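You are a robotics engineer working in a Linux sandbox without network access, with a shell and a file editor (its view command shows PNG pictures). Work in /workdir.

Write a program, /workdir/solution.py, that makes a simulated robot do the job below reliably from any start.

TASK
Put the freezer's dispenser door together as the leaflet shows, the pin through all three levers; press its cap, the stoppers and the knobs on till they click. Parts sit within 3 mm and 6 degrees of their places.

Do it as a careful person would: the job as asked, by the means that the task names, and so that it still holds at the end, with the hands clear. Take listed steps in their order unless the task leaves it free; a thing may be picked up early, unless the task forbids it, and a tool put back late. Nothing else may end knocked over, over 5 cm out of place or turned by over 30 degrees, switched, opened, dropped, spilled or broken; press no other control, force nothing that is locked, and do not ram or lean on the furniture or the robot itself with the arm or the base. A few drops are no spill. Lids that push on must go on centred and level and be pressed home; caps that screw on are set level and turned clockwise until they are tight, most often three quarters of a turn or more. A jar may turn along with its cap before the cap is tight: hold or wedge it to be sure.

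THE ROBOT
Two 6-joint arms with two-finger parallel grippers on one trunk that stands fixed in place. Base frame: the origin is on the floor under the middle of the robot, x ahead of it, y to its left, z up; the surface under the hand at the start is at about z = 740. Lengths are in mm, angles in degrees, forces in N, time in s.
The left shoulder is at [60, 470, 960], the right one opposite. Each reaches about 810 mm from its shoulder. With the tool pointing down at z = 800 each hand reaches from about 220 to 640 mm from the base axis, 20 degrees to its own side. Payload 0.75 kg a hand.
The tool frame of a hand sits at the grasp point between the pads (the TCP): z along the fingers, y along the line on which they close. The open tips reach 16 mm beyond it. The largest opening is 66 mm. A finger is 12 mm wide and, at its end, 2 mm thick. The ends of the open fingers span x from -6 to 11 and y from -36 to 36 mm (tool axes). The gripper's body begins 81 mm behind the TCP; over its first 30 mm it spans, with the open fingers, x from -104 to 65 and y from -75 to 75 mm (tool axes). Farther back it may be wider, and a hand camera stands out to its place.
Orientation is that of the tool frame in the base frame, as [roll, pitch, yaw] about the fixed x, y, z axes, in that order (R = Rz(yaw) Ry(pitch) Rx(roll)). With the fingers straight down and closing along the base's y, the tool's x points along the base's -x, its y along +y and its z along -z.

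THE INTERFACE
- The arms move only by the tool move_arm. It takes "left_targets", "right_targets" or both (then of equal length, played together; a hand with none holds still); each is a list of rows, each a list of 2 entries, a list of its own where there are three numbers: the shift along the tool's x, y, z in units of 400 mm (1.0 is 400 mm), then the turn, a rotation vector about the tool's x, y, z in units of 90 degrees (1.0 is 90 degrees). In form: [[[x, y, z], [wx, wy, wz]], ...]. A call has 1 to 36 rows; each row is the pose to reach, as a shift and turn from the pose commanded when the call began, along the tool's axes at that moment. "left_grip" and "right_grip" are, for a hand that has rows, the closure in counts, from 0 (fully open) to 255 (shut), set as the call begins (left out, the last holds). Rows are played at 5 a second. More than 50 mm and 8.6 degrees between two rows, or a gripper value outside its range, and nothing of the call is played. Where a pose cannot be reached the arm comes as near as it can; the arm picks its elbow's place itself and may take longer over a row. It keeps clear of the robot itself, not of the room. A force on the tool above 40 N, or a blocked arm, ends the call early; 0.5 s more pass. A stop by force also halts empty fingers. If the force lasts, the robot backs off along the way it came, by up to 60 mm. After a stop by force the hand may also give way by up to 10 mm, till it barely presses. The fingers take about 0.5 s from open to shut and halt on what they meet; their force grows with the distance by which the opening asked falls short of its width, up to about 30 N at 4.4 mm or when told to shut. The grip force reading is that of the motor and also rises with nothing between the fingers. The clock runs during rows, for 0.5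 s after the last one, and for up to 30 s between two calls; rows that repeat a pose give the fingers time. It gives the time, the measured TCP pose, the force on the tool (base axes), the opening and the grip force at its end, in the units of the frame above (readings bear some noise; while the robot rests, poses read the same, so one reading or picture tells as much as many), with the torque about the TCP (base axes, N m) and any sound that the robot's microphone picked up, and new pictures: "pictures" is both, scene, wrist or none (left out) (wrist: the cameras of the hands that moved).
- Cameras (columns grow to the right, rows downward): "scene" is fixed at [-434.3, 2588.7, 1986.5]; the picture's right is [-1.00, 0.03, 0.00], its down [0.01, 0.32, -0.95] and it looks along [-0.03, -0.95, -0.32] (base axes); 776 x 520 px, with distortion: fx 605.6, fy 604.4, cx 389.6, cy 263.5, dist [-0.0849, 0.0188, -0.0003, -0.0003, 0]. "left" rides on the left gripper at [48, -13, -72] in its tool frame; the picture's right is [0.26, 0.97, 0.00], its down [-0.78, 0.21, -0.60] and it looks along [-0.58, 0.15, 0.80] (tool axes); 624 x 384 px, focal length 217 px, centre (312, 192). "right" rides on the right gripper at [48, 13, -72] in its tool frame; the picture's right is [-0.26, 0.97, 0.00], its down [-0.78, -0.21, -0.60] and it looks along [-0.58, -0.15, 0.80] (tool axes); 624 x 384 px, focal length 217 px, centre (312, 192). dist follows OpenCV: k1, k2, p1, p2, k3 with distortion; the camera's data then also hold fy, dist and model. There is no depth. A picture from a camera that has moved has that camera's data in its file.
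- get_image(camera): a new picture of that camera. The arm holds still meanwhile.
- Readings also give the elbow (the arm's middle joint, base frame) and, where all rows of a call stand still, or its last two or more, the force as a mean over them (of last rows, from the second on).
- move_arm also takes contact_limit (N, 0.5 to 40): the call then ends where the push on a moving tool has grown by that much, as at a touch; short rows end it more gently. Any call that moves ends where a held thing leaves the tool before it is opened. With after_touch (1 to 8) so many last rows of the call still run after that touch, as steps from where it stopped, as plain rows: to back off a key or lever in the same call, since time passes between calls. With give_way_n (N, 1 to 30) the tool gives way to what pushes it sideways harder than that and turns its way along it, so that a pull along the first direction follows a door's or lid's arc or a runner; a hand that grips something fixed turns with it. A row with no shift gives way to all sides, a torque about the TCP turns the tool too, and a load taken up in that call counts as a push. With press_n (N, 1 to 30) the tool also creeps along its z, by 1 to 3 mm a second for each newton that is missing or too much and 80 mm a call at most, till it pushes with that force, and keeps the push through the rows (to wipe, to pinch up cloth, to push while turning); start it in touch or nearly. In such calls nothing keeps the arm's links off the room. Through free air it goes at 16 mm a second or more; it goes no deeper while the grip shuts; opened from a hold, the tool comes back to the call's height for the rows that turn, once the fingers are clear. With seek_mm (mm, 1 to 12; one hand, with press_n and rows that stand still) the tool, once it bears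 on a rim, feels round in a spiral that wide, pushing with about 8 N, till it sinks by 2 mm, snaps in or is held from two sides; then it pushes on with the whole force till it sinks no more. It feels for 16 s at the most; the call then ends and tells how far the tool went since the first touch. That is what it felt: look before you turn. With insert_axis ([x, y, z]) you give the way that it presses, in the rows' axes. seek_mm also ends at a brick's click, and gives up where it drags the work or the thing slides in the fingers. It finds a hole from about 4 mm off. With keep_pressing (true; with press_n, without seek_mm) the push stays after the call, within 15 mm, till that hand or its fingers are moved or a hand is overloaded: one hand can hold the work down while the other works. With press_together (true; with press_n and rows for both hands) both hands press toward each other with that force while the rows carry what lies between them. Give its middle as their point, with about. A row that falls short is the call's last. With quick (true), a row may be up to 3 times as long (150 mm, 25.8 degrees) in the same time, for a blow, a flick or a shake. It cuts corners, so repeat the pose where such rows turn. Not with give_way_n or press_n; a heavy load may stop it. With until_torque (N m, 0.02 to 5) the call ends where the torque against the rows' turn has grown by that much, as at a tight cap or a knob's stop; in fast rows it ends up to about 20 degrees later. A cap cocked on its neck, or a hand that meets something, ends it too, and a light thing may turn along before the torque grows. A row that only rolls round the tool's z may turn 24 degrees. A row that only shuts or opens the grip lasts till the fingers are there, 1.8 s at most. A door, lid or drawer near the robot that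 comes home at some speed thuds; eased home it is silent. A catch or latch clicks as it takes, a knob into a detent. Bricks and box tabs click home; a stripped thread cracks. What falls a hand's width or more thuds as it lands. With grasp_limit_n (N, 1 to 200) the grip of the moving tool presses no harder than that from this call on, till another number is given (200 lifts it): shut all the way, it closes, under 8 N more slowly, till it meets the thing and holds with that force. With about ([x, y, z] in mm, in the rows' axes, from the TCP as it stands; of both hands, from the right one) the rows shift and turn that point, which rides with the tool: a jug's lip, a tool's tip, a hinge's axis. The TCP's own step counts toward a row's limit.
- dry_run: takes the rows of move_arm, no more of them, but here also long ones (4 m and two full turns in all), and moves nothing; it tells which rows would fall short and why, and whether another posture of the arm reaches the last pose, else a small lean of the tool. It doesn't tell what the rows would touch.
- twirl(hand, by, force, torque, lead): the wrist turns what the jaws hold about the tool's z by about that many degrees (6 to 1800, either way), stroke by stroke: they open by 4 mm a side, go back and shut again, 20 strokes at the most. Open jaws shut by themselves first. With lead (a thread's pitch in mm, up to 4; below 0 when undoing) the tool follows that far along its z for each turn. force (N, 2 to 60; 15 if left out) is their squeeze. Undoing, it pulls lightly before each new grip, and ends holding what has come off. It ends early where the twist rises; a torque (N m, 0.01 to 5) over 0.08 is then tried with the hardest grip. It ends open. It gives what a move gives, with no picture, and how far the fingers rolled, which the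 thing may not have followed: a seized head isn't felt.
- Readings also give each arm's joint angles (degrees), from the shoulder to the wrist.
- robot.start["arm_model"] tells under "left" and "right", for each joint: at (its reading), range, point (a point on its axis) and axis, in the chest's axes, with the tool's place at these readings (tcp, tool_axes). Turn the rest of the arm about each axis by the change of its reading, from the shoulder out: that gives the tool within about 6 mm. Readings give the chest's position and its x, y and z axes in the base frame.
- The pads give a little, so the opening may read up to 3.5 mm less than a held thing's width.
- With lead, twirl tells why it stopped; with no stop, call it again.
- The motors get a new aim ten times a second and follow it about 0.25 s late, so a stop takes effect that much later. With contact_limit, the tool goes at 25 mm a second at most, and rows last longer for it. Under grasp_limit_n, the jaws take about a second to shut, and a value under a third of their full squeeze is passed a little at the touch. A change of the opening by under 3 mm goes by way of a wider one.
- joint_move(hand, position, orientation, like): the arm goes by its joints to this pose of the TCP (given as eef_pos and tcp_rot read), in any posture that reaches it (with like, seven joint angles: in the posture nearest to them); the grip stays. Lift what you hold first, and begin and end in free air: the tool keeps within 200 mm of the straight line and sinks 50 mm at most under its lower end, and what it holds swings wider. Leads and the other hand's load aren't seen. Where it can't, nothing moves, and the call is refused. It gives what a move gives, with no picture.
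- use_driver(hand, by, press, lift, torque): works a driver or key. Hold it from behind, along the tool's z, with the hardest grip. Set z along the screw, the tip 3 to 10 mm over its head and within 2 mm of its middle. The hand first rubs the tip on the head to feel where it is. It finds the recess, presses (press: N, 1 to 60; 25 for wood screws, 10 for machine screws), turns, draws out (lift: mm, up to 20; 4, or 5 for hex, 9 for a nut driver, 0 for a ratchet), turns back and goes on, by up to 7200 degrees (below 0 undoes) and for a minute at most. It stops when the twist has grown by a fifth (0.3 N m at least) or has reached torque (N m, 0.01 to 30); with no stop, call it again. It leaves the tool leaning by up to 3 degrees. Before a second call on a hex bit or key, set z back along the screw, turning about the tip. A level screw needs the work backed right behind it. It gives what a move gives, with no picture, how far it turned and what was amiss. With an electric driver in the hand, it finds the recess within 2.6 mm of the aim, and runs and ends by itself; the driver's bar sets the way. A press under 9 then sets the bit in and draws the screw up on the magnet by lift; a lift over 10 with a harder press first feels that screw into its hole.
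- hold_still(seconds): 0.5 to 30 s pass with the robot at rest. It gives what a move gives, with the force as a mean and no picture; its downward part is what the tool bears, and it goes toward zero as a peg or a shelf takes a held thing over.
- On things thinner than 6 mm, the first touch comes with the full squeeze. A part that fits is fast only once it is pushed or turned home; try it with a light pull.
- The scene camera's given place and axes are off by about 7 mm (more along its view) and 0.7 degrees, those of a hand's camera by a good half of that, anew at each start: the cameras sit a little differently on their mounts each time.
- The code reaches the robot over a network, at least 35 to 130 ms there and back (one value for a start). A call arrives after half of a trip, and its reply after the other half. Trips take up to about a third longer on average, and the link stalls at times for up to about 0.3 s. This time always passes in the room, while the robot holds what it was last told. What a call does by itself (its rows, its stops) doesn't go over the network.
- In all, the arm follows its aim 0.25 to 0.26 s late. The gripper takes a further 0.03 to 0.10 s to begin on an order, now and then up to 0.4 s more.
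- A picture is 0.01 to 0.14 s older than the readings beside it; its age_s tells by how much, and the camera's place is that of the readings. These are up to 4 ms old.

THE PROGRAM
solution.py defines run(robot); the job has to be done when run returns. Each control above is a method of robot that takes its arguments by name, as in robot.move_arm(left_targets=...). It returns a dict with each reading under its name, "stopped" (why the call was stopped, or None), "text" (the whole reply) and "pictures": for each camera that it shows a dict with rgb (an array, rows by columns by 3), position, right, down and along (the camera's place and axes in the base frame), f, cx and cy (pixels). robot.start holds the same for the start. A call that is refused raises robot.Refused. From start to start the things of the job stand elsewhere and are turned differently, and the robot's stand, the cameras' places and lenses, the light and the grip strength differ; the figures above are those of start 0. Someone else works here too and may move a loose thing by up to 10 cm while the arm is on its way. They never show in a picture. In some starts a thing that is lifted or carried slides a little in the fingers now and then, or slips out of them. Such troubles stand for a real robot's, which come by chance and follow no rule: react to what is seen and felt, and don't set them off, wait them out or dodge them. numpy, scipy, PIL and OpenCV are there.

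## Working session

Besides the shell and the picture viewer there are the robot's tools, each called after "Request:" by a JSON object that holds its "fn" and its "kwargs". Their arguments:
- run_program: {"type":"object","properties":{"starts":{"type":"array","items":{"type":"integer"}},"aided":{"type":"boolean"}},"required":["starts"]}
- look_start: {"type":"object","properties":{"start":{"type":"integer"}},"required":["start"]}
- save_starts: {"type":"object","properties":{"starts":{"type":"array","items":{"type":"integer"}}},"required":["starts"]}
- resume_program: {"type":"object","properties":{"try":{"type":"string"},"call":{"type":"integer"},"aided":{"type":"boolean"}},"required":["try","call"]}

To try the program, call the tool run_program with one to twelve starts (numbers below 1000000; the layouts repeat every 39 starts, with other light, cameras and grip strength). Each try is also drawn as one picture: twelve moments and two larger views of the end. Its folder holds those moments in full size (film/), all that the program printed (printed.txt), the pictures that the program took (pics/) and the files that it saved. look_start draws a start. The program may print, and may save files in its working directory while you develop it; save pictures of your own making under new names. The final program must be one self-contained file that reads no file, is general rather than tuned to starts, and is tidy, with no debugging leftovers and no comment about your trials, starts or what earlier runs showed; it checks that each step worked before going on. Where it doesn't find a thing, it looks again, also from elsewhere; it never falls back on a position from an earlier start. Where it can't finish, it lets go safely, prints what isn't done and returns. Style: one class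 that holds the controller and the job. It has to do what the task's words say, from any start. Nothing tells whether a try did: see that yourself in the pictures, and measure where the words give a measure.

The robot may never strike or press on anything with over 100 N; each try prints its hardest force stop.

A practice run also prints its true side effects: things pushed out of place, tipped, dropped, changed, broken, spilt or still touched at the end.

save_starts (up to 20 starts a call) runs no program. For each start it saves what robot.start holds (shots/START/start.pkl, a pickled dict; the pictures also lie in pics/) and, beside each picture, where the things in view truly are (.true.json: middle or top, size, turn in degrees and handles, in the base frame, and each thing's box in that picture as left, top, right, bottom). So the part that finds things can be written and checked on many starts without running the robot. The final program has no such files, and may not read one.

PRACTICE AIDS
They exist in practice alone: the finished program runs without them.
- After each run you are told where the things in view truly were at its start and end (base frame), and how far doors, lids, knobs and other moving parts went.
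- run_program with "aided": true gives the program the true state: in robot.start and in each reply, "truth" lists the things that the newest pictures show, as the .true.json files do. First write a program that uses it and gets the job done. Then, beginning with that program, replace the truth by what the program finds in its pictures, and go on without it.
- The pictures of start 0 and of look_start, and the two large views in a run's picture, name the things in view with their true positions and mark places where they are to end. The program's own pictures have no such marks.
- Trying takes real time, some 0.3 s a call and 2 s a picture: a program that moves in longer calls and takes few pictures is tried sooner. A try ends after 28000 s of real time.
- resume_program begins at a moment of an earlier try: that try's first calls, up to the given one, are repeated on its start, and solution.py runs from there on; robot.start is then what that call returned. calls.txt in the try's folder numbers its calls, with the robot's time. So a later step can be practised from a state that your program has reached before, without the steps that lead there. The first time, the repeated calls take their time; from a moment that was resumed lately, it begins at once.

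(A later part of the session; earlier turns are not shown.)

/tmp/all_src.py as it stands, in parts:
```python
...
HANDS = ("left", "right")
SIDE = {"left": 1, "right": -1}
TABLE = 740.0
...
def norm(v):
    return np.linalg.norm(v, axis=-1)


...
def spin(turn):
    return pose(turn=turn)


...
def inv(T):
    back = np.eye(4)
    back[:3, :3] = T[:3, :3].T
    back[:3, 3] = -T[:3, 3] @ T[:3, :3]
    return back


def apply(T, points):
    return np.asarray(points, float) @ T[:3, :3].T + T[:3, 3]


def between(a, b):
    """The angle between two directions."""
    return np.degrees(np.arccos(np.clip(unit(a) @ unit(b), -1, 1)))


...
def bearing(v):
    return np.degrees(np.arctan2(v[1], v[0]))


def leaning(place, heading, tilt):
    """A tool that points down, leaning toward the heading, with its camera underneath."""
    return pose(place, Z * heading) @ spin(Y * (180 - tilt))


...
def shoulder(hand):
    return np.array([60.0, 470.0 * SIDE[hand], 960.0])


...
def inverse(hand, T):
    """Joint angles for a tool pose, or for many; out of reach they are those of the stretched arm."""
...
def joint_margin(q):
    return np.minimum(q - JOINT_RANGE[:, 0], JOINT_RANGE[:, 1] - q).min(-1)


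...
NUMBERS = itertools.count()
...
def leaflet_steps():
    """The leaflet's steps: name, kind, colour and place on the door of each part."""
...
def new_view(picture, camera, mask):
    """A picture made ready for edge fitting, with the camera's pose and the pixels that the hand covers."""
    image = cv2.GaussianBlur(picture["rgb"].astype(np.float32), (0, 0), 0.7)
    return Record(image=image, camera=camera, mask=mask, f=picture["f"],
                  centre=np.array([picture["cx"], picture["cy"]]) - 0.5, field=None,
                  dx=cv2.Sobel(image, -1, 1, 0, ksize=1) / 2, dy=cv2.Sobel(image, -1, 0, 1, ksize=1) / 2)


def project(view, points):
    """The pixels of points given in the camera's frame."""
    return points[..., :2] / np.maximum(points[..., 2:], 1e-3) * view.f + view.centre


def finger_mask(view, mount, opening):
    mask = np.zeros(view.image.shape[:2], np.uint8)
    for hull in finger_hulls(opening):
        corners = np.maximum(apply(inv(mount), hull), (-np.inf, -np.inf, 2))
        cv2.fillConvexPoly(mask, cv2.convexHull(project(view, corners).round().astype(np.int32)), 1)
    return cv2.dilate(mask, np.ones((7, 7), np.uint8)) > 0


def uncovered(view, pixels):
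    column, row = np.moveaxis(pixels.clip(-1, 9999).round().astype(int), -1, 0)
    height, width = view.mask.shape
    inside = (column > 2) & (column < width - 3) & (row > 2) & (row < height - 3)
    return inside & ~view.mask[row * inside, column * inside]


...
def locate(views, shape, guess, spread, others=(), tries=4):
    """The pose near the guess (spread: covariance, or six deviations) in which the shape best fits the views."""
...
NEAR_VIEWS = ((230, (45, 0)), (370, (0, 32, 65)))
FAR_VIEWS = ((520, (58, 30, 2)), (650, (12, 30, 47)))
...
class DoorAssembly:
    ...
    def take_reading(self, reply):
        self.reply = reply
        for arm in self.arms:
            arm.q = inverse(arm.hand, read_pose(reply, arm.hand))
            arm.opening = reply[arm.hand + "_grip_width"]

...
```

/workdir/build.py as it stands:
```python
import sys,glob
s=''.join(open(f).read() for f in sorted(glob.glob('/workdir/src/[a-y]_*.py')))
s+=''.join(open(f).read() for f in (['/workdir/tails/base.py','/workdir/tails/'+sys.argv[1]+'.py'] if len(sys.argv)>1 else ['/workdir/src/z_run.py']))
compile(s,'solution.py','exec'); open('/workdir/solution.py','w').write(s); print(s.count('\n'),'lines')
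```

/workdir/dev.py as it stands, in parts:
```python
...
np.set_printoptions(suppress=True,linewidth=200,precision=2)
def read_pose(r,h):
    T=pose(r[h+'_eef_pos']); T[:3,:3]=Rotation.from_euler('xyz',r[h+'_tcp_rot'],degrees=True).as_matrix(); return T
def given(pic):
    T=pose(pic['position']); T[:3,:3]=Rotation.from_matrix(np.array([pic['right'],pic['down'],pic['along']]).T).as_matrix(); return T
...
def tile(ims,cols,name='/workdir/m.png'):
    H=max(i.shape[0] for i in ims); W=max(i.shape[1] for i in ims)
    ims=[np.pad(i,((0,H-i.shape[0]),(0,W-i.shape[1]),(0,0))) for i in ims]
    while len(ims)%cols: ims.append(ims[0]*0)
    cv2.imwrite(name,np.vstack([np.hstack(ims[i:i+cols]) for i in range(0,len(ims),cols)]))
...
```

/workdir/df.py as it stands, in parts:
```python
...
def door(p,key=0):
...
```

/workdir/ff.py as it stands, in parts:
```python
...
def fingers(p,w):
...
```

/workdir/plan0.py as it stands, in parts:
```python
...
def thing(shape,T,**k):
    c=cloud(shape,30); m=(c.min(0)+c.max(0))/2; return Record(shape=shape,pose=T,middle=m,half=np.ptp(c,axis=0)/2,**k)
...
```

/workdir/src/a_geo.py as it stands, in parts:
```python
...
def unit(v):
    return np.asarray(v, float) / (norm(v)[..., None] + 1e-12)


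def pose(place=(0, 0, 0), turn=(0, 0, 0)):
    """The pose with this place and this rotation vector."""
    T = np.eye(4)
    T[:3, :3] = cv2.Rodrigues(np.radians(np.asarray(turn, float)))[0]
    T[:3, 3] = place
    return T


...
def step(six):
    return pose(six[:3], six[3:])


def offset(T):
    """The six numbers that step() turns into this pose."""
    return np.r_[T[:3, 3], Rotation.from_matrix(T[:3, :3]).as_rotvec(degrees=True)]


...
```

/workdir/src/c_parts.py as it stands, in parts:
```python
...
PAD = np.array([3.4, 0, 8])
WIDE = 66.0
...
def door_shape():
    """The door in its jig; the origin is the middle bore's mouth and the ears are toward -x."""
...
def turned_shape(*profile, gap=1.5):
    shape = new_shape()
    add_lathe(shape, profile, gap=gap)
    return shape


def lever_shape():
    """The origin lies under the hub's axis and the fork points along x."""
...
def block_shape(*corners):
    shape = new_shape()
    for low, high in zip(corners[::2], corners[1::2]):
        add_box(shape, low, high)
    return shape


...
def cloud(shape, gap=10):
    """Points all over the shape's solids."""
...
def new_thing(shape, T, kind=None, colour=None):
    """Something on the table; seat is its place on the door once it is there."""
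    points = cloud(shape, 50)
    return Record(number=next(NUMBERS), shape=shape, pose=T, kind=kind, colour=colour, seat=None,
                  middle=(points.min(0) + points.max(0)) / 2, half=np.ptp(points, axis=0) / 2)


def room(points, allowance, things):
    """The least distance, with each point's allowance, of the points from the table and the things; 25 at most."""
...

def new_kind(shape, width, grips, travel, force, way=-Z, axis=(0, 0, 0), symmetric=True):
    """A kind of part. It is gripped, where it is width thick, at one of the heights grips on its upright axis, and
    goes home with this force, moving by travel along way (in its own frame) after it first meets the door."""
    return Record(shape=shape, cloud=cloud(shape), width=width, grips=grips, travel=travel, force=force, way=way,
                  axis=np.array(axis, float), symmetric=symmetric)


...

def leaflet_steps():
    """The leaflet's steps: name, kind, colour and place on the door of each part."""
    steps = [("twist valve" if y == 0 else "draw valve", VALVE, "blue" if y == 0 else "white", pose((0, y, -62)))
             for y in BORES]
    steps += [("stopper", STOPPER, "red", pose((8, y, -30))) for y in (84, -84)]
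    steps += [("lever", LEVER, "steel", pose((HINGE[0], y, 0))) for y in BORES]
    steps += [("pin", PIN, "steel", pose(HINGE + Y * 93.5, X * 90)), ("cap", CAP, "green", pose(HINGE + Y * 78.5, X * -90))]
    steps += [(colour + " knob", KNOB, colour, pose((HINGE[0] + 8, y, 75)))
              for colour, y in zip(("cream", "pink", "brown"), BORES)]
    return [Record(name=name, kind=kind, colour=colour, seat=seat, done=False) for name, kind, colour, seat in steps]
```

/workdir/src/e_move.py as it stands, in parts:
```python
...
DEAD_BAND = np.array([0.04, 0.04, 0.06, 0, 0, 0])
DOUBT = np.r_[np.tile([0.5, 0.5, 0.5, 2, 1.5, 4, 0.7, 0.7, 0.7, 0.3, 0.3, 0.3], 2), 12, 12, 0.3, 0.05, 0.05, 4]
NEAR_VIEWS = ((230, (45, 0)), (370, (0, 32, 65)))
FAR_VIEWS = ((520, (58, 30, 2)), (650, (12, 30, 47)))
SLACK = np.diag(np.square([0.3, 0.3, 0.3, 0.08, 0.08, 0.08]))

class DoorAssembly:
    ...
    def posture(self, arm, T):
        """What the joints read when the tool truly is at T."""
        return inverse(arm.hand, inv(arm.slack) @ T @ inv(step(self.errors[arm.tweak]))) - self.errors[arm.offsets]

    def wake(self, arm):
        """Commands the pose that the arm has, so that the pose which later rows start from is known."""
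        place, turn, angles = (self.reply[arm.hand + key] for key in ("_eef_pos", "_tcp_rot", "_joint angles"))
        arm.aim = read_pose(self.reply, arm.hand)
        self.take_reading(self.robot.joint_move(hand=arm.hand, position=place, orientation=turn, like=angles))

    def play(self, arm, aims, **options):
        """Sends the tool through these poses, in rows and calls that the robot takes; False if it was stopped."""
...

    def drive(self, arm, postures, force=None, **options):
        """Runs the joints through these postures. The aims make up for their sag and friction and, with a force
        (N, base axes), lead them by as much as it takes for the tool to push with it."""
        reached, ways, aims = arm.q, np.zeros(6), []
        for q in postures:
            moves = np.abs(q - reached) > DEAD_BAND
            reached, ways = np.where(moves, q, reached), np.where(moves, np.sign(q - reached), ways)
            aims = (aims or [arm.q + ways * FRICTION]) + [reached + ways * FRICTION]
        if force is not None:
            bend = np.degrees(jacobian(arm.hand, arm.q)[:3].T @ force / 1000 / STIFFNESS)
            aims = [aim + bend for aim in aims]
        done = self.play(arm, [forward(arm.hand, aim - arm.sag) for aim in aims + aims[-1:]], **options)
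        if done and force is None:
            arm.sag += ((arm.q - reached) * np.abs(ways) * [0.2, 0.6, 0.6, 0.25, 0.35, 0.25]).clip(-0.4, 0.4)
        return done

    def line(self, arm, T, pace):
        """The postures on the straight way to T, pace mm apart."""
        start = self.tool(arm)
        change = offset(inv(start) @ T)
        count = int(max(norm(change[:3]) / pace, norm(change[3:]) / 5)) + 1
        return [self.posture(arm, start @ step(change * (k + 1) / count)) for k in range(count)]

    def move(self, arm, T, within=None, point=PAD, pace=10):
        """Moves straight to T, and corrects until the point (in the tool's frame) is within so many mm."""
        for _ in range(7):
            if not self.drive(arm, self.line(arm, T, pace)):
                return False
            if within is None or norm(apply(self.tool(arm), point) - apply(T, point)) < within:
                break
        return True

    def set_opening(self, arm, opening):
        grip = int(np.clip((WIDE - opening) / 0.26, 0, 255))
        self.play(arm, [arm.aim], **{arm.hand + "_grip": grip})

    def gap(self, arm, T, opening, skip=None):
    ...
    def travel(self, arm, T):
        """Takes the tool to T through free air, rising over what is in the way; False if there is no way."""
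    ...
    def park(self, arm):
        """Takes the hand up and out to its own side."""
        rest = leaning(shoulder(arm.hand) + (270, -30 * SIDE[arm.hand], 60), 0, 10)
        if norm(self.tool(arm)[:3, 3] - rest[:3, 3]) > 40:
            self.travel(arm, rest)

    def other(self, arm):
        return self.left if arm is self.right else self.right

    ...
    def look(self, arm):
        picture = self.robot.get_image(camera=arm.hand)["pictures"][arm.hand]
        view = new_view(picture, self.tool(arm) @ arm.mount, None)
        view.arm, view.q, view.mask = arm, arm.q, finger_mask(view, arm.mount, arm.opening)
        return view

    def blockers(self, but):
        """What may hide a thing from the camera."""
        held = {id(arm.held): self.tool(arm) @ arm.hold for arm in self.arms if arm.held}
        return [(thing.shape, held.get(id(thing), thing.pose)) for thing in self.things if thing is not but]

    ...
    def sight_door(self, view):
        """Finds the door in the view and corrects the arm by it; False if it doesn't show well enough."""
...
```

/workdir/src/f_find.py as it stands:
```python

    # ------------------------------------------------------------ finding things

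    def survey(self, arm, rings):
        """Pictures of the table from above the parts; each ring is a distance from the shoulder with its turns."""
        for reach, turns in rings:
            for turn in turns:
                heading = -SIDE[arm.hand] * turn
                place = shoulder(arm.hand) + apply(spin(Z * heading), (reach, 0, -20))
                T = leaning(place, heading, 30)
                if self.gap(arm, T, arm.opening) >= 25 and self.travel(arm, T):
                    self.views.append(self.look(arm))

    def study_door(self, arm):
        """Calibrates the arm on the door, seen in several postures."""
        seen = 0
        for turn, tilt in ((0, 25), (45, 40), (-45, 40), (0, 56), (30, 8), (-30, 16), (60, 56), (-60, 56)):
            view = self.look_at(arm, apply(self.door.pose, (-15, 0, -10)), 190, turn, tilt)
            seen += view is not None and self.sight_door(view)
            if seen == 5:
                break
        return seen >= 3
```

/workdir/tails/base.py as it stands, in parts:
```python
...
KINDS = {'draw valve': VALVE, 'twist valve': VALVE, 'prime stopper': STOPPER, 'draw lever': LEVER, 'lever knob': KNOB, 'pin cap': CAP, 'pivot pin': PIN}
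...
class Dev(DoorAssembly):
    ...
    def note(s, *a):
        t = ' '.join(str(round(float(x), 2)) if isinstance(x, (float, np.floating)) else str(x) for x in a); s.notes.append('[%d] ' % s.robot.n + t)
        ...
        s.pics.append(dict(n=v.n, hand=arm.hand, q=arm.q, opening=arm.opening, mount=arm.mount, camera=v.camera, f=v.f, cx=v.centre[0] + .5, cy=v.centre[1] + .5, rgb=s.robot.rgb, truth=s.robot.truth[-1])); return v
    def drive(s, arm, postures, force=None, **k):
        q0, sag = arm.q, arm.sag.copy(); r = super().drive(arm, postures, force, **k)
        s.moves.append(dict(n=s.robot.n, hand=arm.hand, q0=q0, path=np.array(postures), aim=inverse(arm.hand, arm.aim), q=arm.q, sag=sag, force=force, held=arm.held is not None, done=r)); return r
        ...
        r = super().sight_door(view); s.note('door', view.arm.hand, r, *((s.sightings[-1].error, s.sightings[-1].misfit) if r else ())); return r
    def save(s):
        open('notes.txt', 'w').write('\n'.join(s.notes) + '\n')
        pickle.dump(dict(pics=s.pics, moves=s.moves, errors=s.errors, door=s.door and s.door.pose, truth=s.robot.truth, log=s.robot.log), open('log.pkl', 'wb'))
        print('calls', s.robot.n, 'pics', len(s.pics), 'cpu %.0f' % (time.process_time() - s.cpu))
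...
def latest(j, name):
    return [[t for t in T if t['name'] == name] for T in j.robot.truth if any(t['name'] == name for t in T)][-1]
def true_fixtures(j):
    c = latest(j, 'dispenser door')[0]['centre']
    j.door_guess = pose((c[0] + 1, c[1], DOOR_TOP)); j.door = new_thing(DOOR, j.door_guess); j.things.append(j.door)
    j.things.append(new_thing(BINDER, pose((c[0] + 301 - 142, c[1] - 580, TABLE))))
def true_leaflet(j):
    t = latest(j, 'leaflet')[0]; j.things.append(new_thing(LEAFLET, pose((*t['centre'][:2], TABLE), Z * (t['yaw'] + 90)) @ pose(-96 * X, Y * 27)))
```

View /workdir/m2.png

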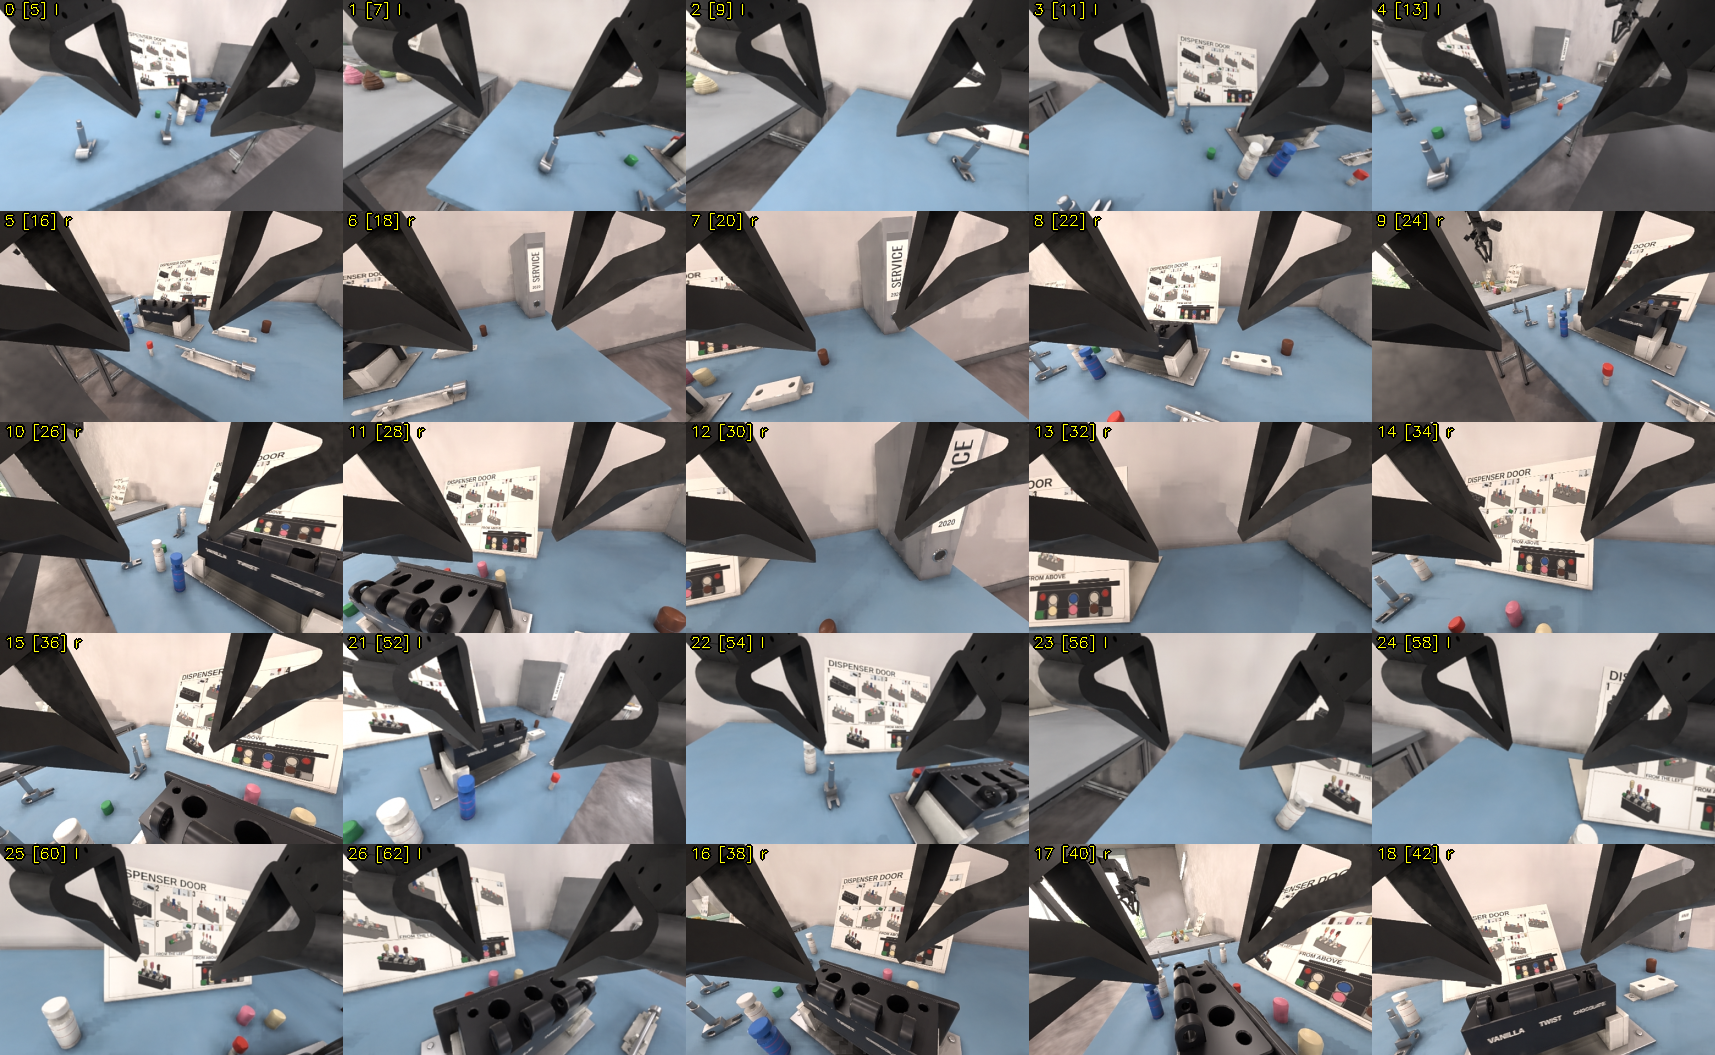

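```bash
cd /workdir; cat > cov.py <<'E'
from dev import *
S0=pickle.load(open('shots/0/start.pkl','rb')); MO={h:inv(read_pose(S0,h))@given(S0['pictures'][h]) for h in HANDS}
V={h:new_view(S0['pictures'][h],np.eye(4),None) for h in HANDS}
for h in HANDS: V[h].mask=finger_mask(V[h],MO[h],66)
rng=np.random.default_rng(0); N=2500
D=np.c_[rng.choice([419,469,519],N),rng.choice([-150,-100,-50,0,50],N)]; rel=np.c_[rng.uniform(-190,250,N),rng.uniform(-440,440,N)]
ok=(np.abs(rel[:,0])>80)|(np.abs(rel[:,1])>170); ok&=(rel[:,0]<170)|(np.abs(rel[:,1])>150); D,rel=D[ok],rel[ok]; P=np.c_[D+rel,np.full(len(D),TABLE)]
def quality(h,T):
    C=T@MO[h]; q=1
    for z in (0,50):
        L=apply(inv(C),P+Z*z); q=q*uncovered(V[h],project(V[h],L))*(L[:,2]>20)
    eye=C[:3,3]-np.c_[D,np.full(len(D),846)]; ray=P+Z*10-C[:3,3]; a,b=(np.array([-46,-122,-106])-eye)/ray,(np.array([40,122,10])-eye)/ray
    hid=np.minimum(a,b).max(1)<np.maximum(a,b).min(1).clip(max=1)
    return q*~hid*np.interp(norm(L),(320,650),(1,0))
def view(h,r,a,t,z): hd=-SIDE[h]*a; return leaning(shoulder(h)+apply(spin(Z*hd),(r,0,z-960)),hd,t)
def both(c): return sum(quality(h,view(h,*c)) for h in HANDS)
C=[c for c in itertools.product(range(200,700,50),range(0,80,10),(0,10,20,30),(940,990)) if joint_margin(inverse('left',view('left',*c)))>8]
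Q=np.array([both(c) for c in C]); xs=np.array([apply(view('right',*c),[(-106,0,-94),(0,0,16)])[:,0].max() for c in C]); f=lambda t:(1-np.exp(-t*1.2)).mean(-1)
for nn,nf in ((3,3),(4,3),(4,4)):
    sel=[0]*(nn+nf); 
    for it in range(4):
        for k in range(nn+nf):
            rest=sum((Q[s] for i,s in enumerate(sel) if i!=k and (it or i<k)),0*Q[0]); sc=f(rest+Q)-9*(xs>(520 if k<nn else 660)); sel[k]=sc.argmax()
    t=Q[sel].sum(0); print(sorted(C[s] for s in sel),f(t).round(3),np.percentile(t,(1,5,20,50)))
t=sum(both((r,a,30,940)) for r,A in NEAR_VIEWS+FAR_VIEWS for a in A); print('old',f(t),np.percentile(t,(1,5,20,50)))
E
python cov.py
```

```text
[(250, 10, 0, 940), (250, 20, 0, 940), (300, 30, 0, 990), (400, 30, 0, 990), (450, 40, 0, 990), (550, 40, 0, 990)] 0.961 [1.   1.57 2.58 3.36]
[(250, 10, 0, 990), (250, 20, 0, 990), (300, 40, 0, 990), (350, 30, 0, 990), (450, 40, 0, 990), (500, 40, 10, 990), (550, 20, 10, 990)] 0.975 [1.05 2.   2.88 3.82]
[(250, 10, 0, 990), (250, 20, 0, 940), (250, 30, 0, 990), (350, 40, 0, 990), (400, 30, 0, 990), (450, 40, 0, 990), (500, 40, 10, 990), (550, 20, 10, 990)] 0.983 [1.34 2.28 3.22 4.25]
old 0.9272132070758441 [0.   1.   2.08 3.48]
```

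```bash
cd /workdir; python - <<'E'
s=open('src/e_move.py').read()
s=s.replace('''NEAR_VIEWS = ((230, (45, 0)), (370, (0, 32, 65)))
FAR_VIEWS = ((520, (58, 30, 2)), (650, (12, 30, 47)))
''','''SURVEY = ((230, 5, 0), (250, 35, 0), (360, 55, 0), (380, 20, 0), (540, 18, 10), (470, 42, 0), (600, 42, 15))
''').replace("np.tile([0.5, 0.5, 0.5, 2, 1.5, 4,","np.tile([0.35, 0.4, 0.4, 2, 1.5, 4,")
s=s.replace('''    def drive(self, arm, postures, force=None, **options):''','''    def drive(self, arm, postures, force=None, learn=False, **options):''')
s=s.replace("if done and force is None:","if done and learn:").replace("if not self.drive(arm, self.line(arm, T, pace)):","if not self.drive(arm, self.line(arm, T, pace), learn=True):")
s=s.replace('''        grip = int(np.clip((WIDE - opening) / 0.26, 0, 255))
        self.play(arm, [arm.aim], **{arm.hand + "_grip": grip})
''','''        if abs(opening - arm.opening) > 1:
            self.play(arm, [arm.aim], **{arm.hand + "_grip": int(np.clip(255 - opening * 255 / WIDE, 0, 255))})
''')
open('src/e_move.py','w').write(s)
s=open('src/f_find.py').read()
a=s.index('    def survey'); b=s.index('    def study_door')
s=s[:a]+'''    def survey(self, arm, stations):
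        """Pictures of the table; a station is a distance from the shoulder, a turn inward and a tilt."""
        self.park(self.other(arm))
        for reach, turn, tilt in stations:
            heading = -SIDE[arm.hand] * turn
            T = leaning(shoulder(arm.hand) + apply(spin(Z * heading), (reach, 0, 30)), heading, tilt)
            if self.gap(arm, T, arm.opening) >= 25 and self.travel(arm, T):
                self.views.append(self.look(arm))

'''+s[b:]
s=s.replace('''            seen += view is not None and self.sight_door(view)
''','''            if view:
                self.views.append(view)
                seen += self.sight_door(view)
''').replace('''        seen = 0
''','''        self.park(self.other(arm))
        seen = 0
''')
open('src/f_find.py','w').write(s)
s=open('src/a_geo.py').read()
s=s.replace('''def read_pose(''','''def spread_about(T, deviations):
    """The covariance of a step() of a thing that is so uncertain in the frame T, which is given in its own."""
    R = T[:3, :3]
    root = np.block([[R, np.radians(np.cross(T[:3, 3], R.T).T)], [np.zeros((3, 3)), R]]) * deviations
    return root @ root.T


def read_pose(''')
open('src/a_geo.py','w').write(s)
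s=open('src/c_parts.py').read()
a=s.index('def new_kind(')
s=s[:a]+'''def new_kind(shape, width, grips, travel, force, way=-Z, axis=0, tilts=range(0, 71, 10), leans=(0,)):
    """A kind of part. It is gripped where it is width thick, on an upright line at x = axis; a grip is a height and how
    near to the fingertips it lies. It goes home with this force, by travel along way after it first meets its place."""
    headings = np.array([spin(Z * angle) for angle in range(0, 360, 8)])
    grasps, holds, costs = [], [], []
    for (height, depth), tilt, lean, heading in itertools.product(grips, tilts, leans, headings if axis else [np.eye(4)]):
        centre, tool = pose((axis, 0, height)) @ heading, spin(Y * (180 - tilt)) @ pose((-PAD[0], 0, depth - 16))
        grasps.append(centre @ spin(X * lean) @ tool)
        holds.append(centre @ tool)
        costs.append(((tilt - tilts[1]) / 22)**2 + abs(lean) / 2.5 + 4 * (depth < 6))
    return Record(shape=shape, cloud=cloud(shape), width=width, travel=travel, force=force, way=way, costs=np.array(costs),
                  grasps=np.array(grasps), holds=np.array(holds), turns=headings[:1] if axis else headings)


LEANS = (0, -15, 15, -28, 28)
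DOOR = door_shape()
LEAFLET = block_shape((0, -210, 0), (30, 210, 297))
BINDER = block_shape((0, -39, 0), (285, 39, 318))
HOLDER = block_shape((-18, -52, 0), (18, 52, 26))
CRADLE = block_shape((-18, -72, 0), (18, 72, 7), (-15, -56, 0), (15, -44, 28), (-15, 44, 0), (15, 56, 28))
VALVE = new_kind(turned_shape((11.5, 0), (13, 1.5), (13, 61), (5, 61), (5, 74), (12, 74), (12, 87.3), (11.3, 88), gap=2.5),
                 24, [(82, 8)], 62, 16)
STOPPER = new_kind(turned_shape((3.7, 0), (5, 1.3), (5, 30), (9, 30), (9, 46.8), (7.8, 48)),
                   18, [(42, 8), (44.5, 4)], 30, 30, leans=LEANS)
LEVER = new_kind(lever_shape(), 12, [(44, 8), (64, 8)], 56, 8, way=X, axis=8)
PIN = new_kind(turned_shape((1.5, 0), (4, 6), (4, 172), (10, 172), (10, 195), (9, 196), gap=3),
               8, [(125, 8)], 110, 22, tilts=(80, 70, 60, 50))
CAP = new_kind(turned_shape((9.3, 0), (10, 0.7), (10, 23.2), (9.2, 24)), 20, [(15, 8), (20, 4)], 15, 30, leans=LEANS)
KNOB = new_kind(turned_shape((10.5, 0), (11.3, 1), (11.3, 15), (12.5, 30), (11.5, 38.6), (6.6, 42)),
                25, [(30, 8), (33, 4)], 15, 30, leans=LEANS)


'''+s[s.index('def leaflet_steps'):]
open('src/c_parts.py','w').write(s)
E
cat > src/g_plan.py <<'E'

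    # ------------------------------------------------------------ planning

    def strain(self, arm, poses):
        """A cost for each of many tool poses: it grows near the joints' ends and is infinite beyond them."""
        q = self.posture(arm, poses)
        margin = joint_margin(q)
        return np.where(margin > 1, ((14 - margin).clip(0) / 6)**2 + (q[..., 3] / 120)**2 + (q[..., 5] / 170)**2, np.inf)

    def way_out(self, arm, T, opening, part):
        """The cost of having the open hand round a part at T, and the best shift that takes the hand away."""
        gap, best = self.gap(arm, T, opening, part), (np.inf, None)
        if gap > 1:
            level = abs(T[2, 1]) < 0.1
            for way in (-T[:3, 2], unit(Z - T[:3, 2]), Z)[:3 if level else 1]:
                if joint_margin(self.posture(arm, pose(way * AWAY) @ T)) > 0:
                    least = min(gap, *(self.gap(arm, pose(way * AWAY * k / 3) @ T, opening, part) for k in (1, 2, 3)))
                    best = min(best, (tightness(least), way * AWAY), key=lambda choice: choice[0])
                    if least == gap:
                        break
        return best

    def pick_cost(self, arm, T, part):
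        return self.way_out(arm, T, open_width(part.kind, T), part)[0]

    def seat_cost(self, arm, T, part, seat):
        """The cost of bringing a part to its seat with the tool ending at T."""
        cost = self.way_out(arm, T, part.kind.width + 10, part)[0]
        for share in (1, 0.5) if cost < np.inf else ():
            before = pose(-seat[:3, :3] @ part.kind.way * (part.kind.travel + HOVER) * share) @ T
            cost = max(cost, tightness(self.gap(arm, before, part.kind.width, part)), self.strain(arm, before))
        return cost

    def cheapest(self, arm, poses, cost_of, budget=np.inf):
        """The cost and the index of the best of these tool poses, if it is within the budget."""
        strains, best = self.strain(arm, poses), (np.inf, None)
        for k in np.argsort(strains):
            if strains[k] >= min(budget, best[0] - 0.3):
                break
            cost = strains[k] + cost_of(poses[k])
            if cost < min(budget, best[0]):
                best = cost, k
        return best

    def plan_grasp(self, part, place, seat, budget=np.inf):
        """The best arm and grasp for a part at this place; with a seat, one that can take it straight there."""
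        kind, choices, best = part.kind, [], None
        for arm in self.arms:
            picks = place @ kind.turns @ kind.grasps[:, None]
            ends = picks if seat is None else seat @ kind.turns @ kind.holds[:, None]
            bounds = kind.costs + self.strain(arm, picks).min(1) + (seat is not None) * self.strain(arm, ends).min(1).clip(max=999)
            choices += [(bound, arm, k, picks[k], ends[k]) for k, bound in enumerate(bounds) if bound < 999]
        for bound, arm, k, picks, ends in sorted(choices, key=lambda choice: choice[0]):
            if bound >= budget:
                break
            cost = kind.costs[k]
            if seat is not None:
                cost += self.cheapest(arm, ends, lambda T: self.seat_cost(arm, T, part, seat), budget - cost)[0]
            more, turn = self.cheapest(arm, picks, lambda T: self.pick_cost(arm, T, part), budget - cost)
            if turn is not None:
                best = Record(part=part, arm=arm, cost=cost + more, grasp=kind.turns[turn] @ kind.grasps[k],
                              hold=inv(kind.turns[turn] @ kind.holds[k]))
                budget = best.cost - 0.3
        return best

    def plan_fetch(self, parts, seat):
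        """The best way to get one of these parts to the seat, straight or by way of a place on the table."""
        plans = [self.plan_grasp(part, part.pose, seat, 30) for part in parts]
        best = min(filter(None, plans), key=lambda plan: plan.cost, default=None)
        for part in parts:
            plan = self.plan_grasp(part, part.pose, None, (best.cost if best else 99) - DETOUR)
            if plan:
                best, best.cost = plan, plan.cost + DETOUR
        return best

    def plan_seat(self, arm, seat):
        """The cost of seating the held part, and how it is to be turned there."""
        turns = arm.held.kind.turns
        cost, turn = self.cheapest(arm, seat @ turns @ inv(arm.hold), lambda T: self.seat_cost(arm, T, arm.held, seat))
        return cost, turns[turn or 0]

    def plan_set_down(self, arm, seat):
        """Where to stand the held part so that it can be gripped anew for its seat."""
        part, kind = arm.held, arm.held.kind
        others = [thing for thing in self.things if thing is not part]
        spots = [pose(spot) for spot in self.free_spots()
                 if room(spot + np.outer((45, 75), Z), -20, others) >= 25 and room(spot[None] + Z * 5, 20, others) >= 25]
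        yaws = np.array([spin(Z * angle) for angle in range(0, 360, 24)])
        choices = []
        for place in (np.array(spots)[:, None] @ (yaws if len(kind.turns) == 1 else yaws[:1])).reshape(-1, 4, 4):
            choices.append((self.strain(arm, place @ kind.turns @ inv(arm.hold)).min(), place))
        ends = [kind.costs + self.seat_costs(taker, part, seat) for taker in self.arms]
        places = np.array([place for strain, place in choices if strain < np.inf])
        bounds = np.array([strain for strain, _ in choices if strain < np.inf])
        onward = np.full(len(places), 50.0)
        for taker, costs in zip(self.arms, ends):
            for k in np.argsort(costs)[:12 if len(kind.turns) == 1 else 3]:
                strains = self.strain(taker, places[:, None] @ kind.turns @ kind.grasps[k]).min(1)
                onward = np.minimum(onward, costs[k] + strains)
        best = np.inf, None
        for k in np.argsort(bounds + onward)[:60]:
            if bounds[k] + onward[k] >= best[0] - 1:
                break
            ends = places[k] @ kind.turns @ inv(arm.hold)
            cost, turn = self.cheapest(arm, ends, lambda T: self.pick_cost(arm, T, part), 6)
            if turn is not None:
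                plan = self.plan_grasp(part, places[k], seat, min(onward[k] + 4, 30))
                cost += plan.cost if plan else 50
                best = min(best, (cost, places[k] @ kind.turns[turn]), key=lambda choice: choice[0])
        return best[1]

    def seat_costs(self, arm, part, seat):
        """For each of the part's grasps, the cost of seating it so held."""
        kind = part.kind
        return np.array([self.cheapest(arm, seat @ kind.turns @ hold, lambda T: self.seat_cost(arm, T, part, seat), 20)[0]
                         if np.allclose(hold, grasp) else np.inf for hold, grasp in zip(kind.holds, kind.grasps)])
E
cat > src/h_skill.py <<'E'

    # ------------------------------------------------------------ handling parts

    def measure(self, view, thing, guess, spread, tries=3):
        """The thing's pose as the view shows it, or None if it isn't there."""
        fit = locate([view], thing.shape, guess, spread, self.blockers(thing), tries)
        return fit.pose if fit.score > 0.3 and fit.seen > 12 and fit.surprise < 30 else None

    def measure_hold(self, view, doubt=1):
        """Measures how the part lies in the fingers."""
        arm = view.arm
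        tool = view.camera @ inv(arm.mount)
        spread = spread_about(inv(arm.hold) @ pose(PAD), np.array([1.5, 0.3, 1.5, 0.8, 3, 1.5]) * doubt)
        found = self.measure(view, arm.held, tool @ arm.hold, spread)
        if found is not None:
            arm.hold = inv(tool) @ found
        return found is not None

    def pick(self, plan):
        """Takes a fresh look at the part, grips it and lifts it; False if it isn't in the hand then."""
        arm, part = plan.arm, plan.part
        self.park(self.other(arm))
        opening = open_width(part.kind, part.pose @ plan.grasp)
        away = self.way_out(arm, part.pose @ plan.grasp, opening, part)[1]
        self.set_opening(arm, opening)
        if not self.travel(arm, pose(away) @ part.pose @ plan.grasp):
            return False
        spread = spread_about(inv(part.pose) @ pose(apply(part.pose, part.middle)), (4, 4, 1.2, 0.4, 0.4, 5))
        found = self.measure(self.look(arm), part, part.pose, spread)
        if found is None:
            return False
        shift = apply(found, part.middle) - apply(part.pose, part.middle)
        part.pose = pose(shift) @ part.pose if len(part.kind.turns) > 1 else found
        T = part.pose @ plan.grasp
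        self.move(arm, pose(away * 0.55) @ T, 1.5)
        self.move(arm, T, 1)
        self.set_opening(arm, 0)
        if abs(arm.opening + 1.5 - part.kind.width) > 5:
            self.set_opening(arm, opening)
            self.move(arm, pose(away) @ T)
            return False
        arm.held, arm.hold = part, inv(self.tool(arm)) @ T @ plan.hold
        self.move(arm, pose(Z * 6) @ T)
        self.move(arm, pose(away + Z * 6) @ T)
        return self.measure_hold(self.look(arm), 1.5 + abs(T[2, 1]) * 20)

    def push(self, arm, goal, way, most, stride=5):
        """Goes along the way to the goal, pushing harder, up to most N, where it is held up. Gives what is missing."""
        force, missing = 0, (goal - self.tool(arm))[:3, 3] @ way
        while missing > 0.4 and force <= most:
            lead = min(missing, stride if force == 0 else 2.5)
            done = self.drive(arm, self.line(arm, pose(way * (lead - missing)) @ goal, 3), way * force)
            before, missing = missing, (goal - self.tool(arm))[:3, 3] @ way
            self.note('push', force, missing, self.reply[arm.hand + '_ft_force'], (self.tool(arm) - goal)[:3, 3], self.heard())
            if not done:
                break
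            if before - missing < 0.5 * lead:
                force += 4
            elif before - missing > 1.3 * lead + 1:
                force = max(0, force - 2)
        return missing

    def heard(self):
        return [line for line in self.reply["text"].split("\n") if ":" not in line or "sound" in line or "click" in line]

    def let_go(self, arm):
        """Takes the load off, opens the fingers and draws the hand back."""
        part, opening = arm.held, arm.held.kind.width + 10
        self.drive(arm, [arm.q])
        T = self.tool(arm)
        part.pose = T @ arm.hold
        away = self.way_out(arm, T, opening, part)[1]
        arm.held = None
        self.set_opening(arm, opening)
        self.move(arm, pose(-T[:3, 2] * AWAY if away is None else away) @ T)

    def set_down(self, arm, place):
        """Stands the held part on the table."""
        foot = apply(arm.hold, (0, 0, 0))
        if not self.travel(arm, pose(Z * 25) @ place @ inv(arm.hold)):
            return False
        self.measure_hold(self.look(arm))
        T = place @ inv(arm.hold)
        self.move(arm, pose(Z * 5) @ T, 1.5, foot)
        self.push(arm, pose(-Z * 5) @ T, -Z, 0, 3)
        self.let_go(arm)
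        return True

    def insert(self, arm, task, turn):
        """Brings the held part before its seat, lines it up by sight and pushes it home."""
        part, kind = arm.held, arm.held.kind
        for back in (HOVER, 4):
            seat = self.door.pose @ task.seat @ turn
            way = seat[:3, :3] @ kind.way
            before = pose(-way * (kind.travel + back)) @ seat @ inv(arm.hold)
            if not (self.travel(arm, before) if back == HOVER else self.move(arm, before, 1.5)):
                return False
            view = self.look(arm)
            self.sight_door(view)
            self.measure_hold(view)
        goal, nose = self.door.pose @ task.seat @ turn @ inv(arm.hold), apply(arm.hold, kind.nose)
        self.move(arm, pose(-way * (kind.travel + 2.5)) @ goal, 0.7, nose)
        self.note('lined', apply(inv(goal), apply(self.tool(arm), nose)) - nose, offset(inv(goal) @ self.tool(arm))[3:])
        if self.push(arm, pose(-way * (kind.travel - 7)) @ goal, way, 8, 4) > 3:
            self.move(arm, pose(-way * (kind.travel + HOVER)) @ goal)
            return False
        self.push(arm, pose(way * 2) @ goal, way, kind.force, 10)
        self.let_go(arm)
        part.seat = task.seat
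        part.pose = self.door.pose @ part.seat
        return True

    def inspect(self, arm, part, task):
        """How far a part is from its seat, as a shift and a turn on the door; None if it can't be seen."""
        view = self.look(arm)
        self.sight_door(view)
        seat = self.door.pose @ task.seat
        found = self.measure(view, part, seat, np.r_[0.7 + 3 * np.abs(part.kind.way), 1.5, 1.5, 1.5])
        return None if found is None else offset(inv(seat) @ found)
E
python - <<'E'
s=open('/workdir/src/c_parts.py').read()
s=s.replace("turns=headings[:1] if axis else headings)","turns=headings[:1] if axis else headings,\n                  nose=way * (cloud(shape) @ way).max())")
s=s.replace('''LEANS = (''','''def open_width(kind, T):
    """How wide to open round a standing part with the tool at T."""
    return kind.width + 12 + 10 * abs(T[2, 1])


def tightness(gap):
    return (max(0, 12 - gap) / 3)**2 if gap > 1 else np.inf


LEANS = (''')
open('/workdir/src/c_parts.py','w').write(s)
s=open('/workdir/src/e_move.py').read()
s=s.replace("SLACK = np.diag","AWAY, HOVER = 45, 16                                    # how far the hand draws back; the gap before a seat\nDETOUR = 9                                              # the cost of setting a part down on its way\nSLACK = np.diag")
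open('/workdir/src/e_move.py','w').write(s)
s=open('/workdir/tails/base.py').read()
s=s.replace("    def save(s):",'''    def measure(s, view, thing, guess, spread, tries=3):
        fit = locate([view], thing.shape, guess, spread, s.blockers(thing), tries); s.note('fit', thing.colour, fit.score, fit.seen, fit.surprise, offset(inv(guess) @ fit.pose))
        [p for p in s.pics if p['n'] == view.n][0].setdefault('fits', []).append((thing.shape, inv(view.camera) @ fit.pose))
        return fit.pose if fit.score > 0.3 and fit.seen > 12 and fit.surprise < 30 else None
    def free_spots(s):
        return [apply(s.door.pose, (x, y, -106)) for x in range(-190, 200, 30) for y in range(-420, 421, 30)]
    def save(s):''')
s+='''def true_parts(j):
    seen = {}
    for T in j.robot.truth:
        for t in T: seen[t['name'], round(t['centre'][0] / 8), round(t['centre'][1] / 8)] = t
    c = latest(j, 'dispenser door')[0]['centre']; knobs = ['cream', 'pink', 'brown']; out = []
    for t in seen.values():
        k = KINDS.get(t['name'])
        if k is None or any(norm(np.array(t['centre']) - o) < 10 for o in out): continue
        out.append(t['centre']); T = pose((*t['centre'][:2], TABLE))
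        if k is LEVER: T = T @ spin(Z * (t['yaw'] + 90)) @ pose(-16 * X)
        if k is PIN: T = pose(np.array(t['centre']) + Y * 98, X * 90)
        col = knobs.pop(0) if k is KNOB else {'draw valve': 'white', 'twist valve': 'blue', 'prime stopper': 'red', 'pin cap': 'green'}.get(t['name'], 'steel')
        j.things.append(new_thing(k.shape, T, k, col))
    j.things += [new_thing(HOLDER, pose((c[0] + 50, c[1] - 220, TABLE))), new_thing(CRADLE, pose((c[0] - 124, c[1] - 226, TABLE)))]
def begin(j):
    true_fixtures(j)
    for arm in j.arms: j.wake(arm)
    for arm in j.arms: j.survey(arm, SURVEY)
    try: true_leaflet(j)
    except IndexError: print('no leaflet'); j.things.append(new_thing(LEAFLET, pose(j.door.pose[:3, 3] + (165, 0, -106), Y * 27)))
    for arm in j.arms[::-1]: j.study_door(arm)
    true_parts(j)
'''
open('/workdir/tails/base.py','w').write(s)
E
cat > pt.py <<'E'
# offline planning test on start truth
from dev import *
exec(open('tails/base.py').read())
A=pickle.load(open('allp.pkl','rb'))
for s in map(int,sys.argv[1:]):
    S=pickle.load(open(f'shots/{s}/start.pkl','rb')); S['truth']=A[s]; j=Dev(Record(start=S,Refused=None)); true_fixtures(j); true_parts(j); j.things.append(new_thing(LEAFLET, pose(j.door.pose[:3, 3] + (175, 0, -106), Y * 27)))
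    rep=[]; t0=time.time()
    for task in j.steps:
        parts=[p for p in j.things if p.kind is task.kind and p.colour==task.colour and p.seat is None]; seat=j.door.pose@task.seat
        if not parts: rep.append('?'); continue
        if task.kind is not PIN:
            plan=j.plan_fetch(parts,seat)
            if plan is None: rep.append(task.name[0]+'NO'); p=parts[0]
            else:
                p=plan.part; arm=plan.arm; arm.held,arm.hold=p,plan.hold; c,turn=j.plan_seat(arm,seat); G=p.pose@plan.grasp; r='%s%s%.0f'%(task.name[0],arm.hand[0].upper(),plan.cost)+('*%.0f'%np.degrees(np.arcsin(abs(G[2,1]))) if abs(G[2,1])>.1 else '')
                if c>14:
                    place=j.plan_set_down(arm,seat); pl=place is not None and j.plan_grasp(p,place,seat,30); r+='>'+('%s%.0f'%(pl.arm.hand[0].upper(),pl.cost) if pl else 'NO')
                arm.held=None; rep.append(r)
        else: p=parts[0]
        p.seat=task.seat; p.pose=seat
    print(s,*rep,'%.0fs'%(time.time()-t0),flush=True)
E
export OMP_NUM_THREADS=1; (timeout 500 python pt.py 0 1 3 15 19 > p0.txt 2>&1 &  timeout 500 python pt.py 26 28 32 25 6 > p1.txt 2>&1; wait); cat p0.txt p1.txt
```

```text
Traceback (most recent call last):
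  File "/workdir/pt.py", line 12, in <module>
    plan=j.plan_fetch(parts,seat)
  File "/tmp/all_src.py", line 920, in plan_fetch
    plans = [self.plan_grasp(part, part.pose, seat, 30) for part in parts]
             ~~~~~~~~~~~~~~~^^^^^^^^^^^^^^^^^^^^^^^^^^^
  File "/tmp/all_src.py", line 903, in plan_grasp
    bounds = kind.costs + self.strain(arm, picks).min(1) + (seat is not None) * self.strain(arm, ends).min(1).clip(max=999)
                          ~~~~~~~~~~~^^^^^^^^^^^^
  File "/tmp/all_src.py", line 858, in strain
    q = self.posture(arm, poses)
  File "/tmp/all_src.py", line 653, in posture
    return inverse(arm.hand, inv(arm.slack) @ T @ inv(step(self.errors[arm.tweak]))) - self.errors[arm.offsets]
           ~~~~~~~^^^^^^^^^^^^^^^^^^^^^^^^^^^^^^^^^^^^^^^^^^^^^^^^^^^^^^^^^^^^^^^^^^
  File "/tmp/all_src.py", line 131, in inverse
    forearm = Rotation.from_euler("ZY", np.stack([waist, slope + bend], -1)).as_matrix()
              ~~~~~~~~~~~~~~~~~~~^^^^^^^^^^^^^^^^^^^^^^^^^^^^^^^^^^^^^^^^^^^
  File "scipy/spatial/transform/_rotation.pyx", line 1428, in scipy.spatial.transform._rotation.Rotation.from_euler
  File "scipy/spatial/transform/_rotation.pyx", line 541, in scipy.spatial.transform._rotation._format_angles
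ValueError: Expected `angles` to be at most 2-dimensional with width equal to number of axes specified, got (8, 45, 2) for shape
Traceback (most recent call last):
  File "/workdir/pt.py", line 12, in <module>
    plan=j.plan_fetch(parts,seat)
  File "/tmp/all_src.py", line 920, in plan_fetch
    plans = [self.plan_grasp(part, part.pose, seat, 30) for part in parts]
             ~~~~~~~~~~~~~~~^^^^^^^^^^^^^^^^^^^^^^^^^^^
  File "/tmp/all_src.py", line 903, in plan_grasp
    bounds = kind.costs + self.strain(arm, picks).min(1) + (seat is not None) * self.strain(arm, ends).min(1).clip(max=999)
                          ~~~~~~~~~~~^^^^^^^^^^^^
  File "/tmp/all_src.py", line 858, in strain
    q = self.posture(arm, poses)
  File "/tmp/all_src.py", line 653, in posture
    return inverse(arm.hand, inv(arm.slack) @ T @ inv(step(self.errors[arm.tweak]))) - self.errors[arm.offsets]
           ~~~~~~~^^^^^^^^^^^^^^^^^^^^^^^^^^^^^^^^^^^^^^^^^^^^^^^^^^^^^^^^^^^^^^^^^^
  File "/tmp/all_src.py", line 131, in inverse
    forearm = Rotation.from_euler("ZY", np.stack([waist, slope + bend], -1)).as_matrix()
              ~~~~~~~~~~~~~~~~~~~^^^^^^^^^^^^^^^^^^^^^^^^^^^^^^^^^^^^^^^^^^^
  File "scipy/spatial/transform/_rotation.pyx", line 1428, in scipy.spatial.transform._rotation.Rotation.from_euler
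  File "scipy/spatial/transform/_rotation.pyx", line 541, in scipy.spatial.transform._rotation._format_angles
ValueError: Expected `angles` to be at most 2-dimensional with width equal to number of axes specified, got (8, 45, 2) for shape
```

```bash
cd /workdir; python - <<'E'
s=open('src/a_geo.py').read()
s=s.replace('''    forearm = Rotation.from_euler("ZY", np.stack([waist, slope + bend], -1)).as_matrix()
    M = forearm.swapaxes(-1, -2) @ T[..., :3, :3]
''','''    forearm = Rotation.from_euler("ZY", np.stack([waist, slope + bend], -1).reshape(-1, 2))
    M = forearm.inv().as_matrix().reshape(*span.shape, 3, 3) @ T[..., :3, :3]
''')
open('src/a_geo.py','w').write(s)
E
export OMP_NUM_THREADS=1; (timeout 500 python pt.py 0 1 3 15 19 > p0.txt 2>&1 &  timeout 500 python pt.py 26 28 32 25 6 > p1.txt 2>&1; wait); cat p0.txt p1.txt
```

```text
0 dL0 tL0 dL1 sL3 sR2 lL0 lL0 lL1 cL3 cR1 pR0 bR0 2s
1 dL0 tL0 dL1 sR9>L2 ? lL0 lL1 lL2 ? cR1 pL26*15 bR0 6s
3 dL3 tL9 dR5 sR5 sR11 lR1 lL5 lL9>R0 cR9>L3 cR1 pR0 bR0 7s
15 dL0 tL0 dL7 sR9>L2 sR3 lL0 lL0 lL11>R0 cL3 cR4 pNO bR1 7s
19 dR0 tL9 dL9>R0 sL4 sR2 lL1 lL4 lL19>R0 cL3 cR3 pNO ? 6s
26 dL1 tR0 dR3 sL4 sNO lL0 lL2 lL9>R0 cL3 cR25*28 pNO bR0 12s
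28 dL0 tL0 dL1 sR17>L2 sNO lL0 lL0 lL10>R1 cL3 cL2 pR3 bR1 6s
32 dR1 tR3 dL9>R0 sR2 sL19>R2 lL1 lL3 lL9>R0 cR11>L3 cR0 pR21*15 ? 22s
25 dL1 tR0 dL9>R0 sR7 sR21*15 lL0 lL3 lL9>R0 cL3 cR0 pR1 bR5 14s
6 dL0 tL0 dR0 sL9 sR3 lL0 lL1 lL10>R0 cL3 cR10 pR0 bR0 4s
```

```bash
cd /workdir
cat >> tails/base.py <<'E'
def checkpoint(j, name):
    d = {k: v for k, v in j.__dict__.items() if k not in ('robot', 'pics', 'moves', 'notes', 'views', 'reply')}
    class P(pickle.Pickler):
        def persistent_id(s, o):
            for n in ('VALVE', 'STOPPER', 'LEVER', 'PIN', 'CAP', 'KNOB', 'DOOR'):
                if o is globals()[n]: return n
    P(open('cp_%s_%d.pkl' % (name, j.robot.n), 'wb')).dump(d)
def restore(j, f):
    class U(pickle.Unpickler):
        def persistent_load(s, n): return globals()[n]
    j.__dict__.update(U(open(f, 'rb')).load()); j.take_reading(j.robot.start); j.steps = [Record(**{**n.__dict__, 'done': o.done}) for o, n in zip(j.steps, leaflet_steps())]
    for k in range(99): next(NUMBERS)
def simple(j, task):
    for attempt in range(4):
        seat = j.door.pose @ task.seat
        parts = [p for p in j.things if p.kind is task.kind and p.colour == task.colour and p.seat is None]
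        plan = j.plan_fetch(parts, seat); arm = plan.arm; G = plan.part.pose @ plan.grasp
        j.note('PLAN', task.name, arm.hand, plan.cost, plan.part.pose[:2, 3], 'tilt', between(G[:3, 2], -Z), 'head', bearing(-G[:3, 0] + G[:3, 2]))
        if not j.pick(plan):
            j.note('pick failed', arm.opening)
            if not arm.held: continue
        j.note('held', arm.opening, offset(inv(plan.hold) @ arm.hold))
        cost, turn = j.plan_seat(arm, seat)
        if cost > 14: j.note('relay', cost); j.set_down(arm, j.plan_set_down(arm, seat)); continue
        if not (j.insert(arm, task, turn) or j.insert(arm, task, turn)): print(task.name, 'not in'); return False
        e = j.inspect(arm, plan.part, task); print(task.name, e); j.note('RESULT', e); task.done = True; return True
E
cat > tails/t1.py <<'E'
def main(j):
    begin(j); checkpoint(j, 'begin')
    for k, task in enumerate(j.steps[:8]):
        if not simple(j, task): break
        checkpoint(j, str(k))
E
sed -i 's/def drive(s, arm, postures, force=None, \*\*k):/def drive(s, arm, postures, force=None, **k):/' tails/base.py; python build.py t1
```

```text
1191 lines
```

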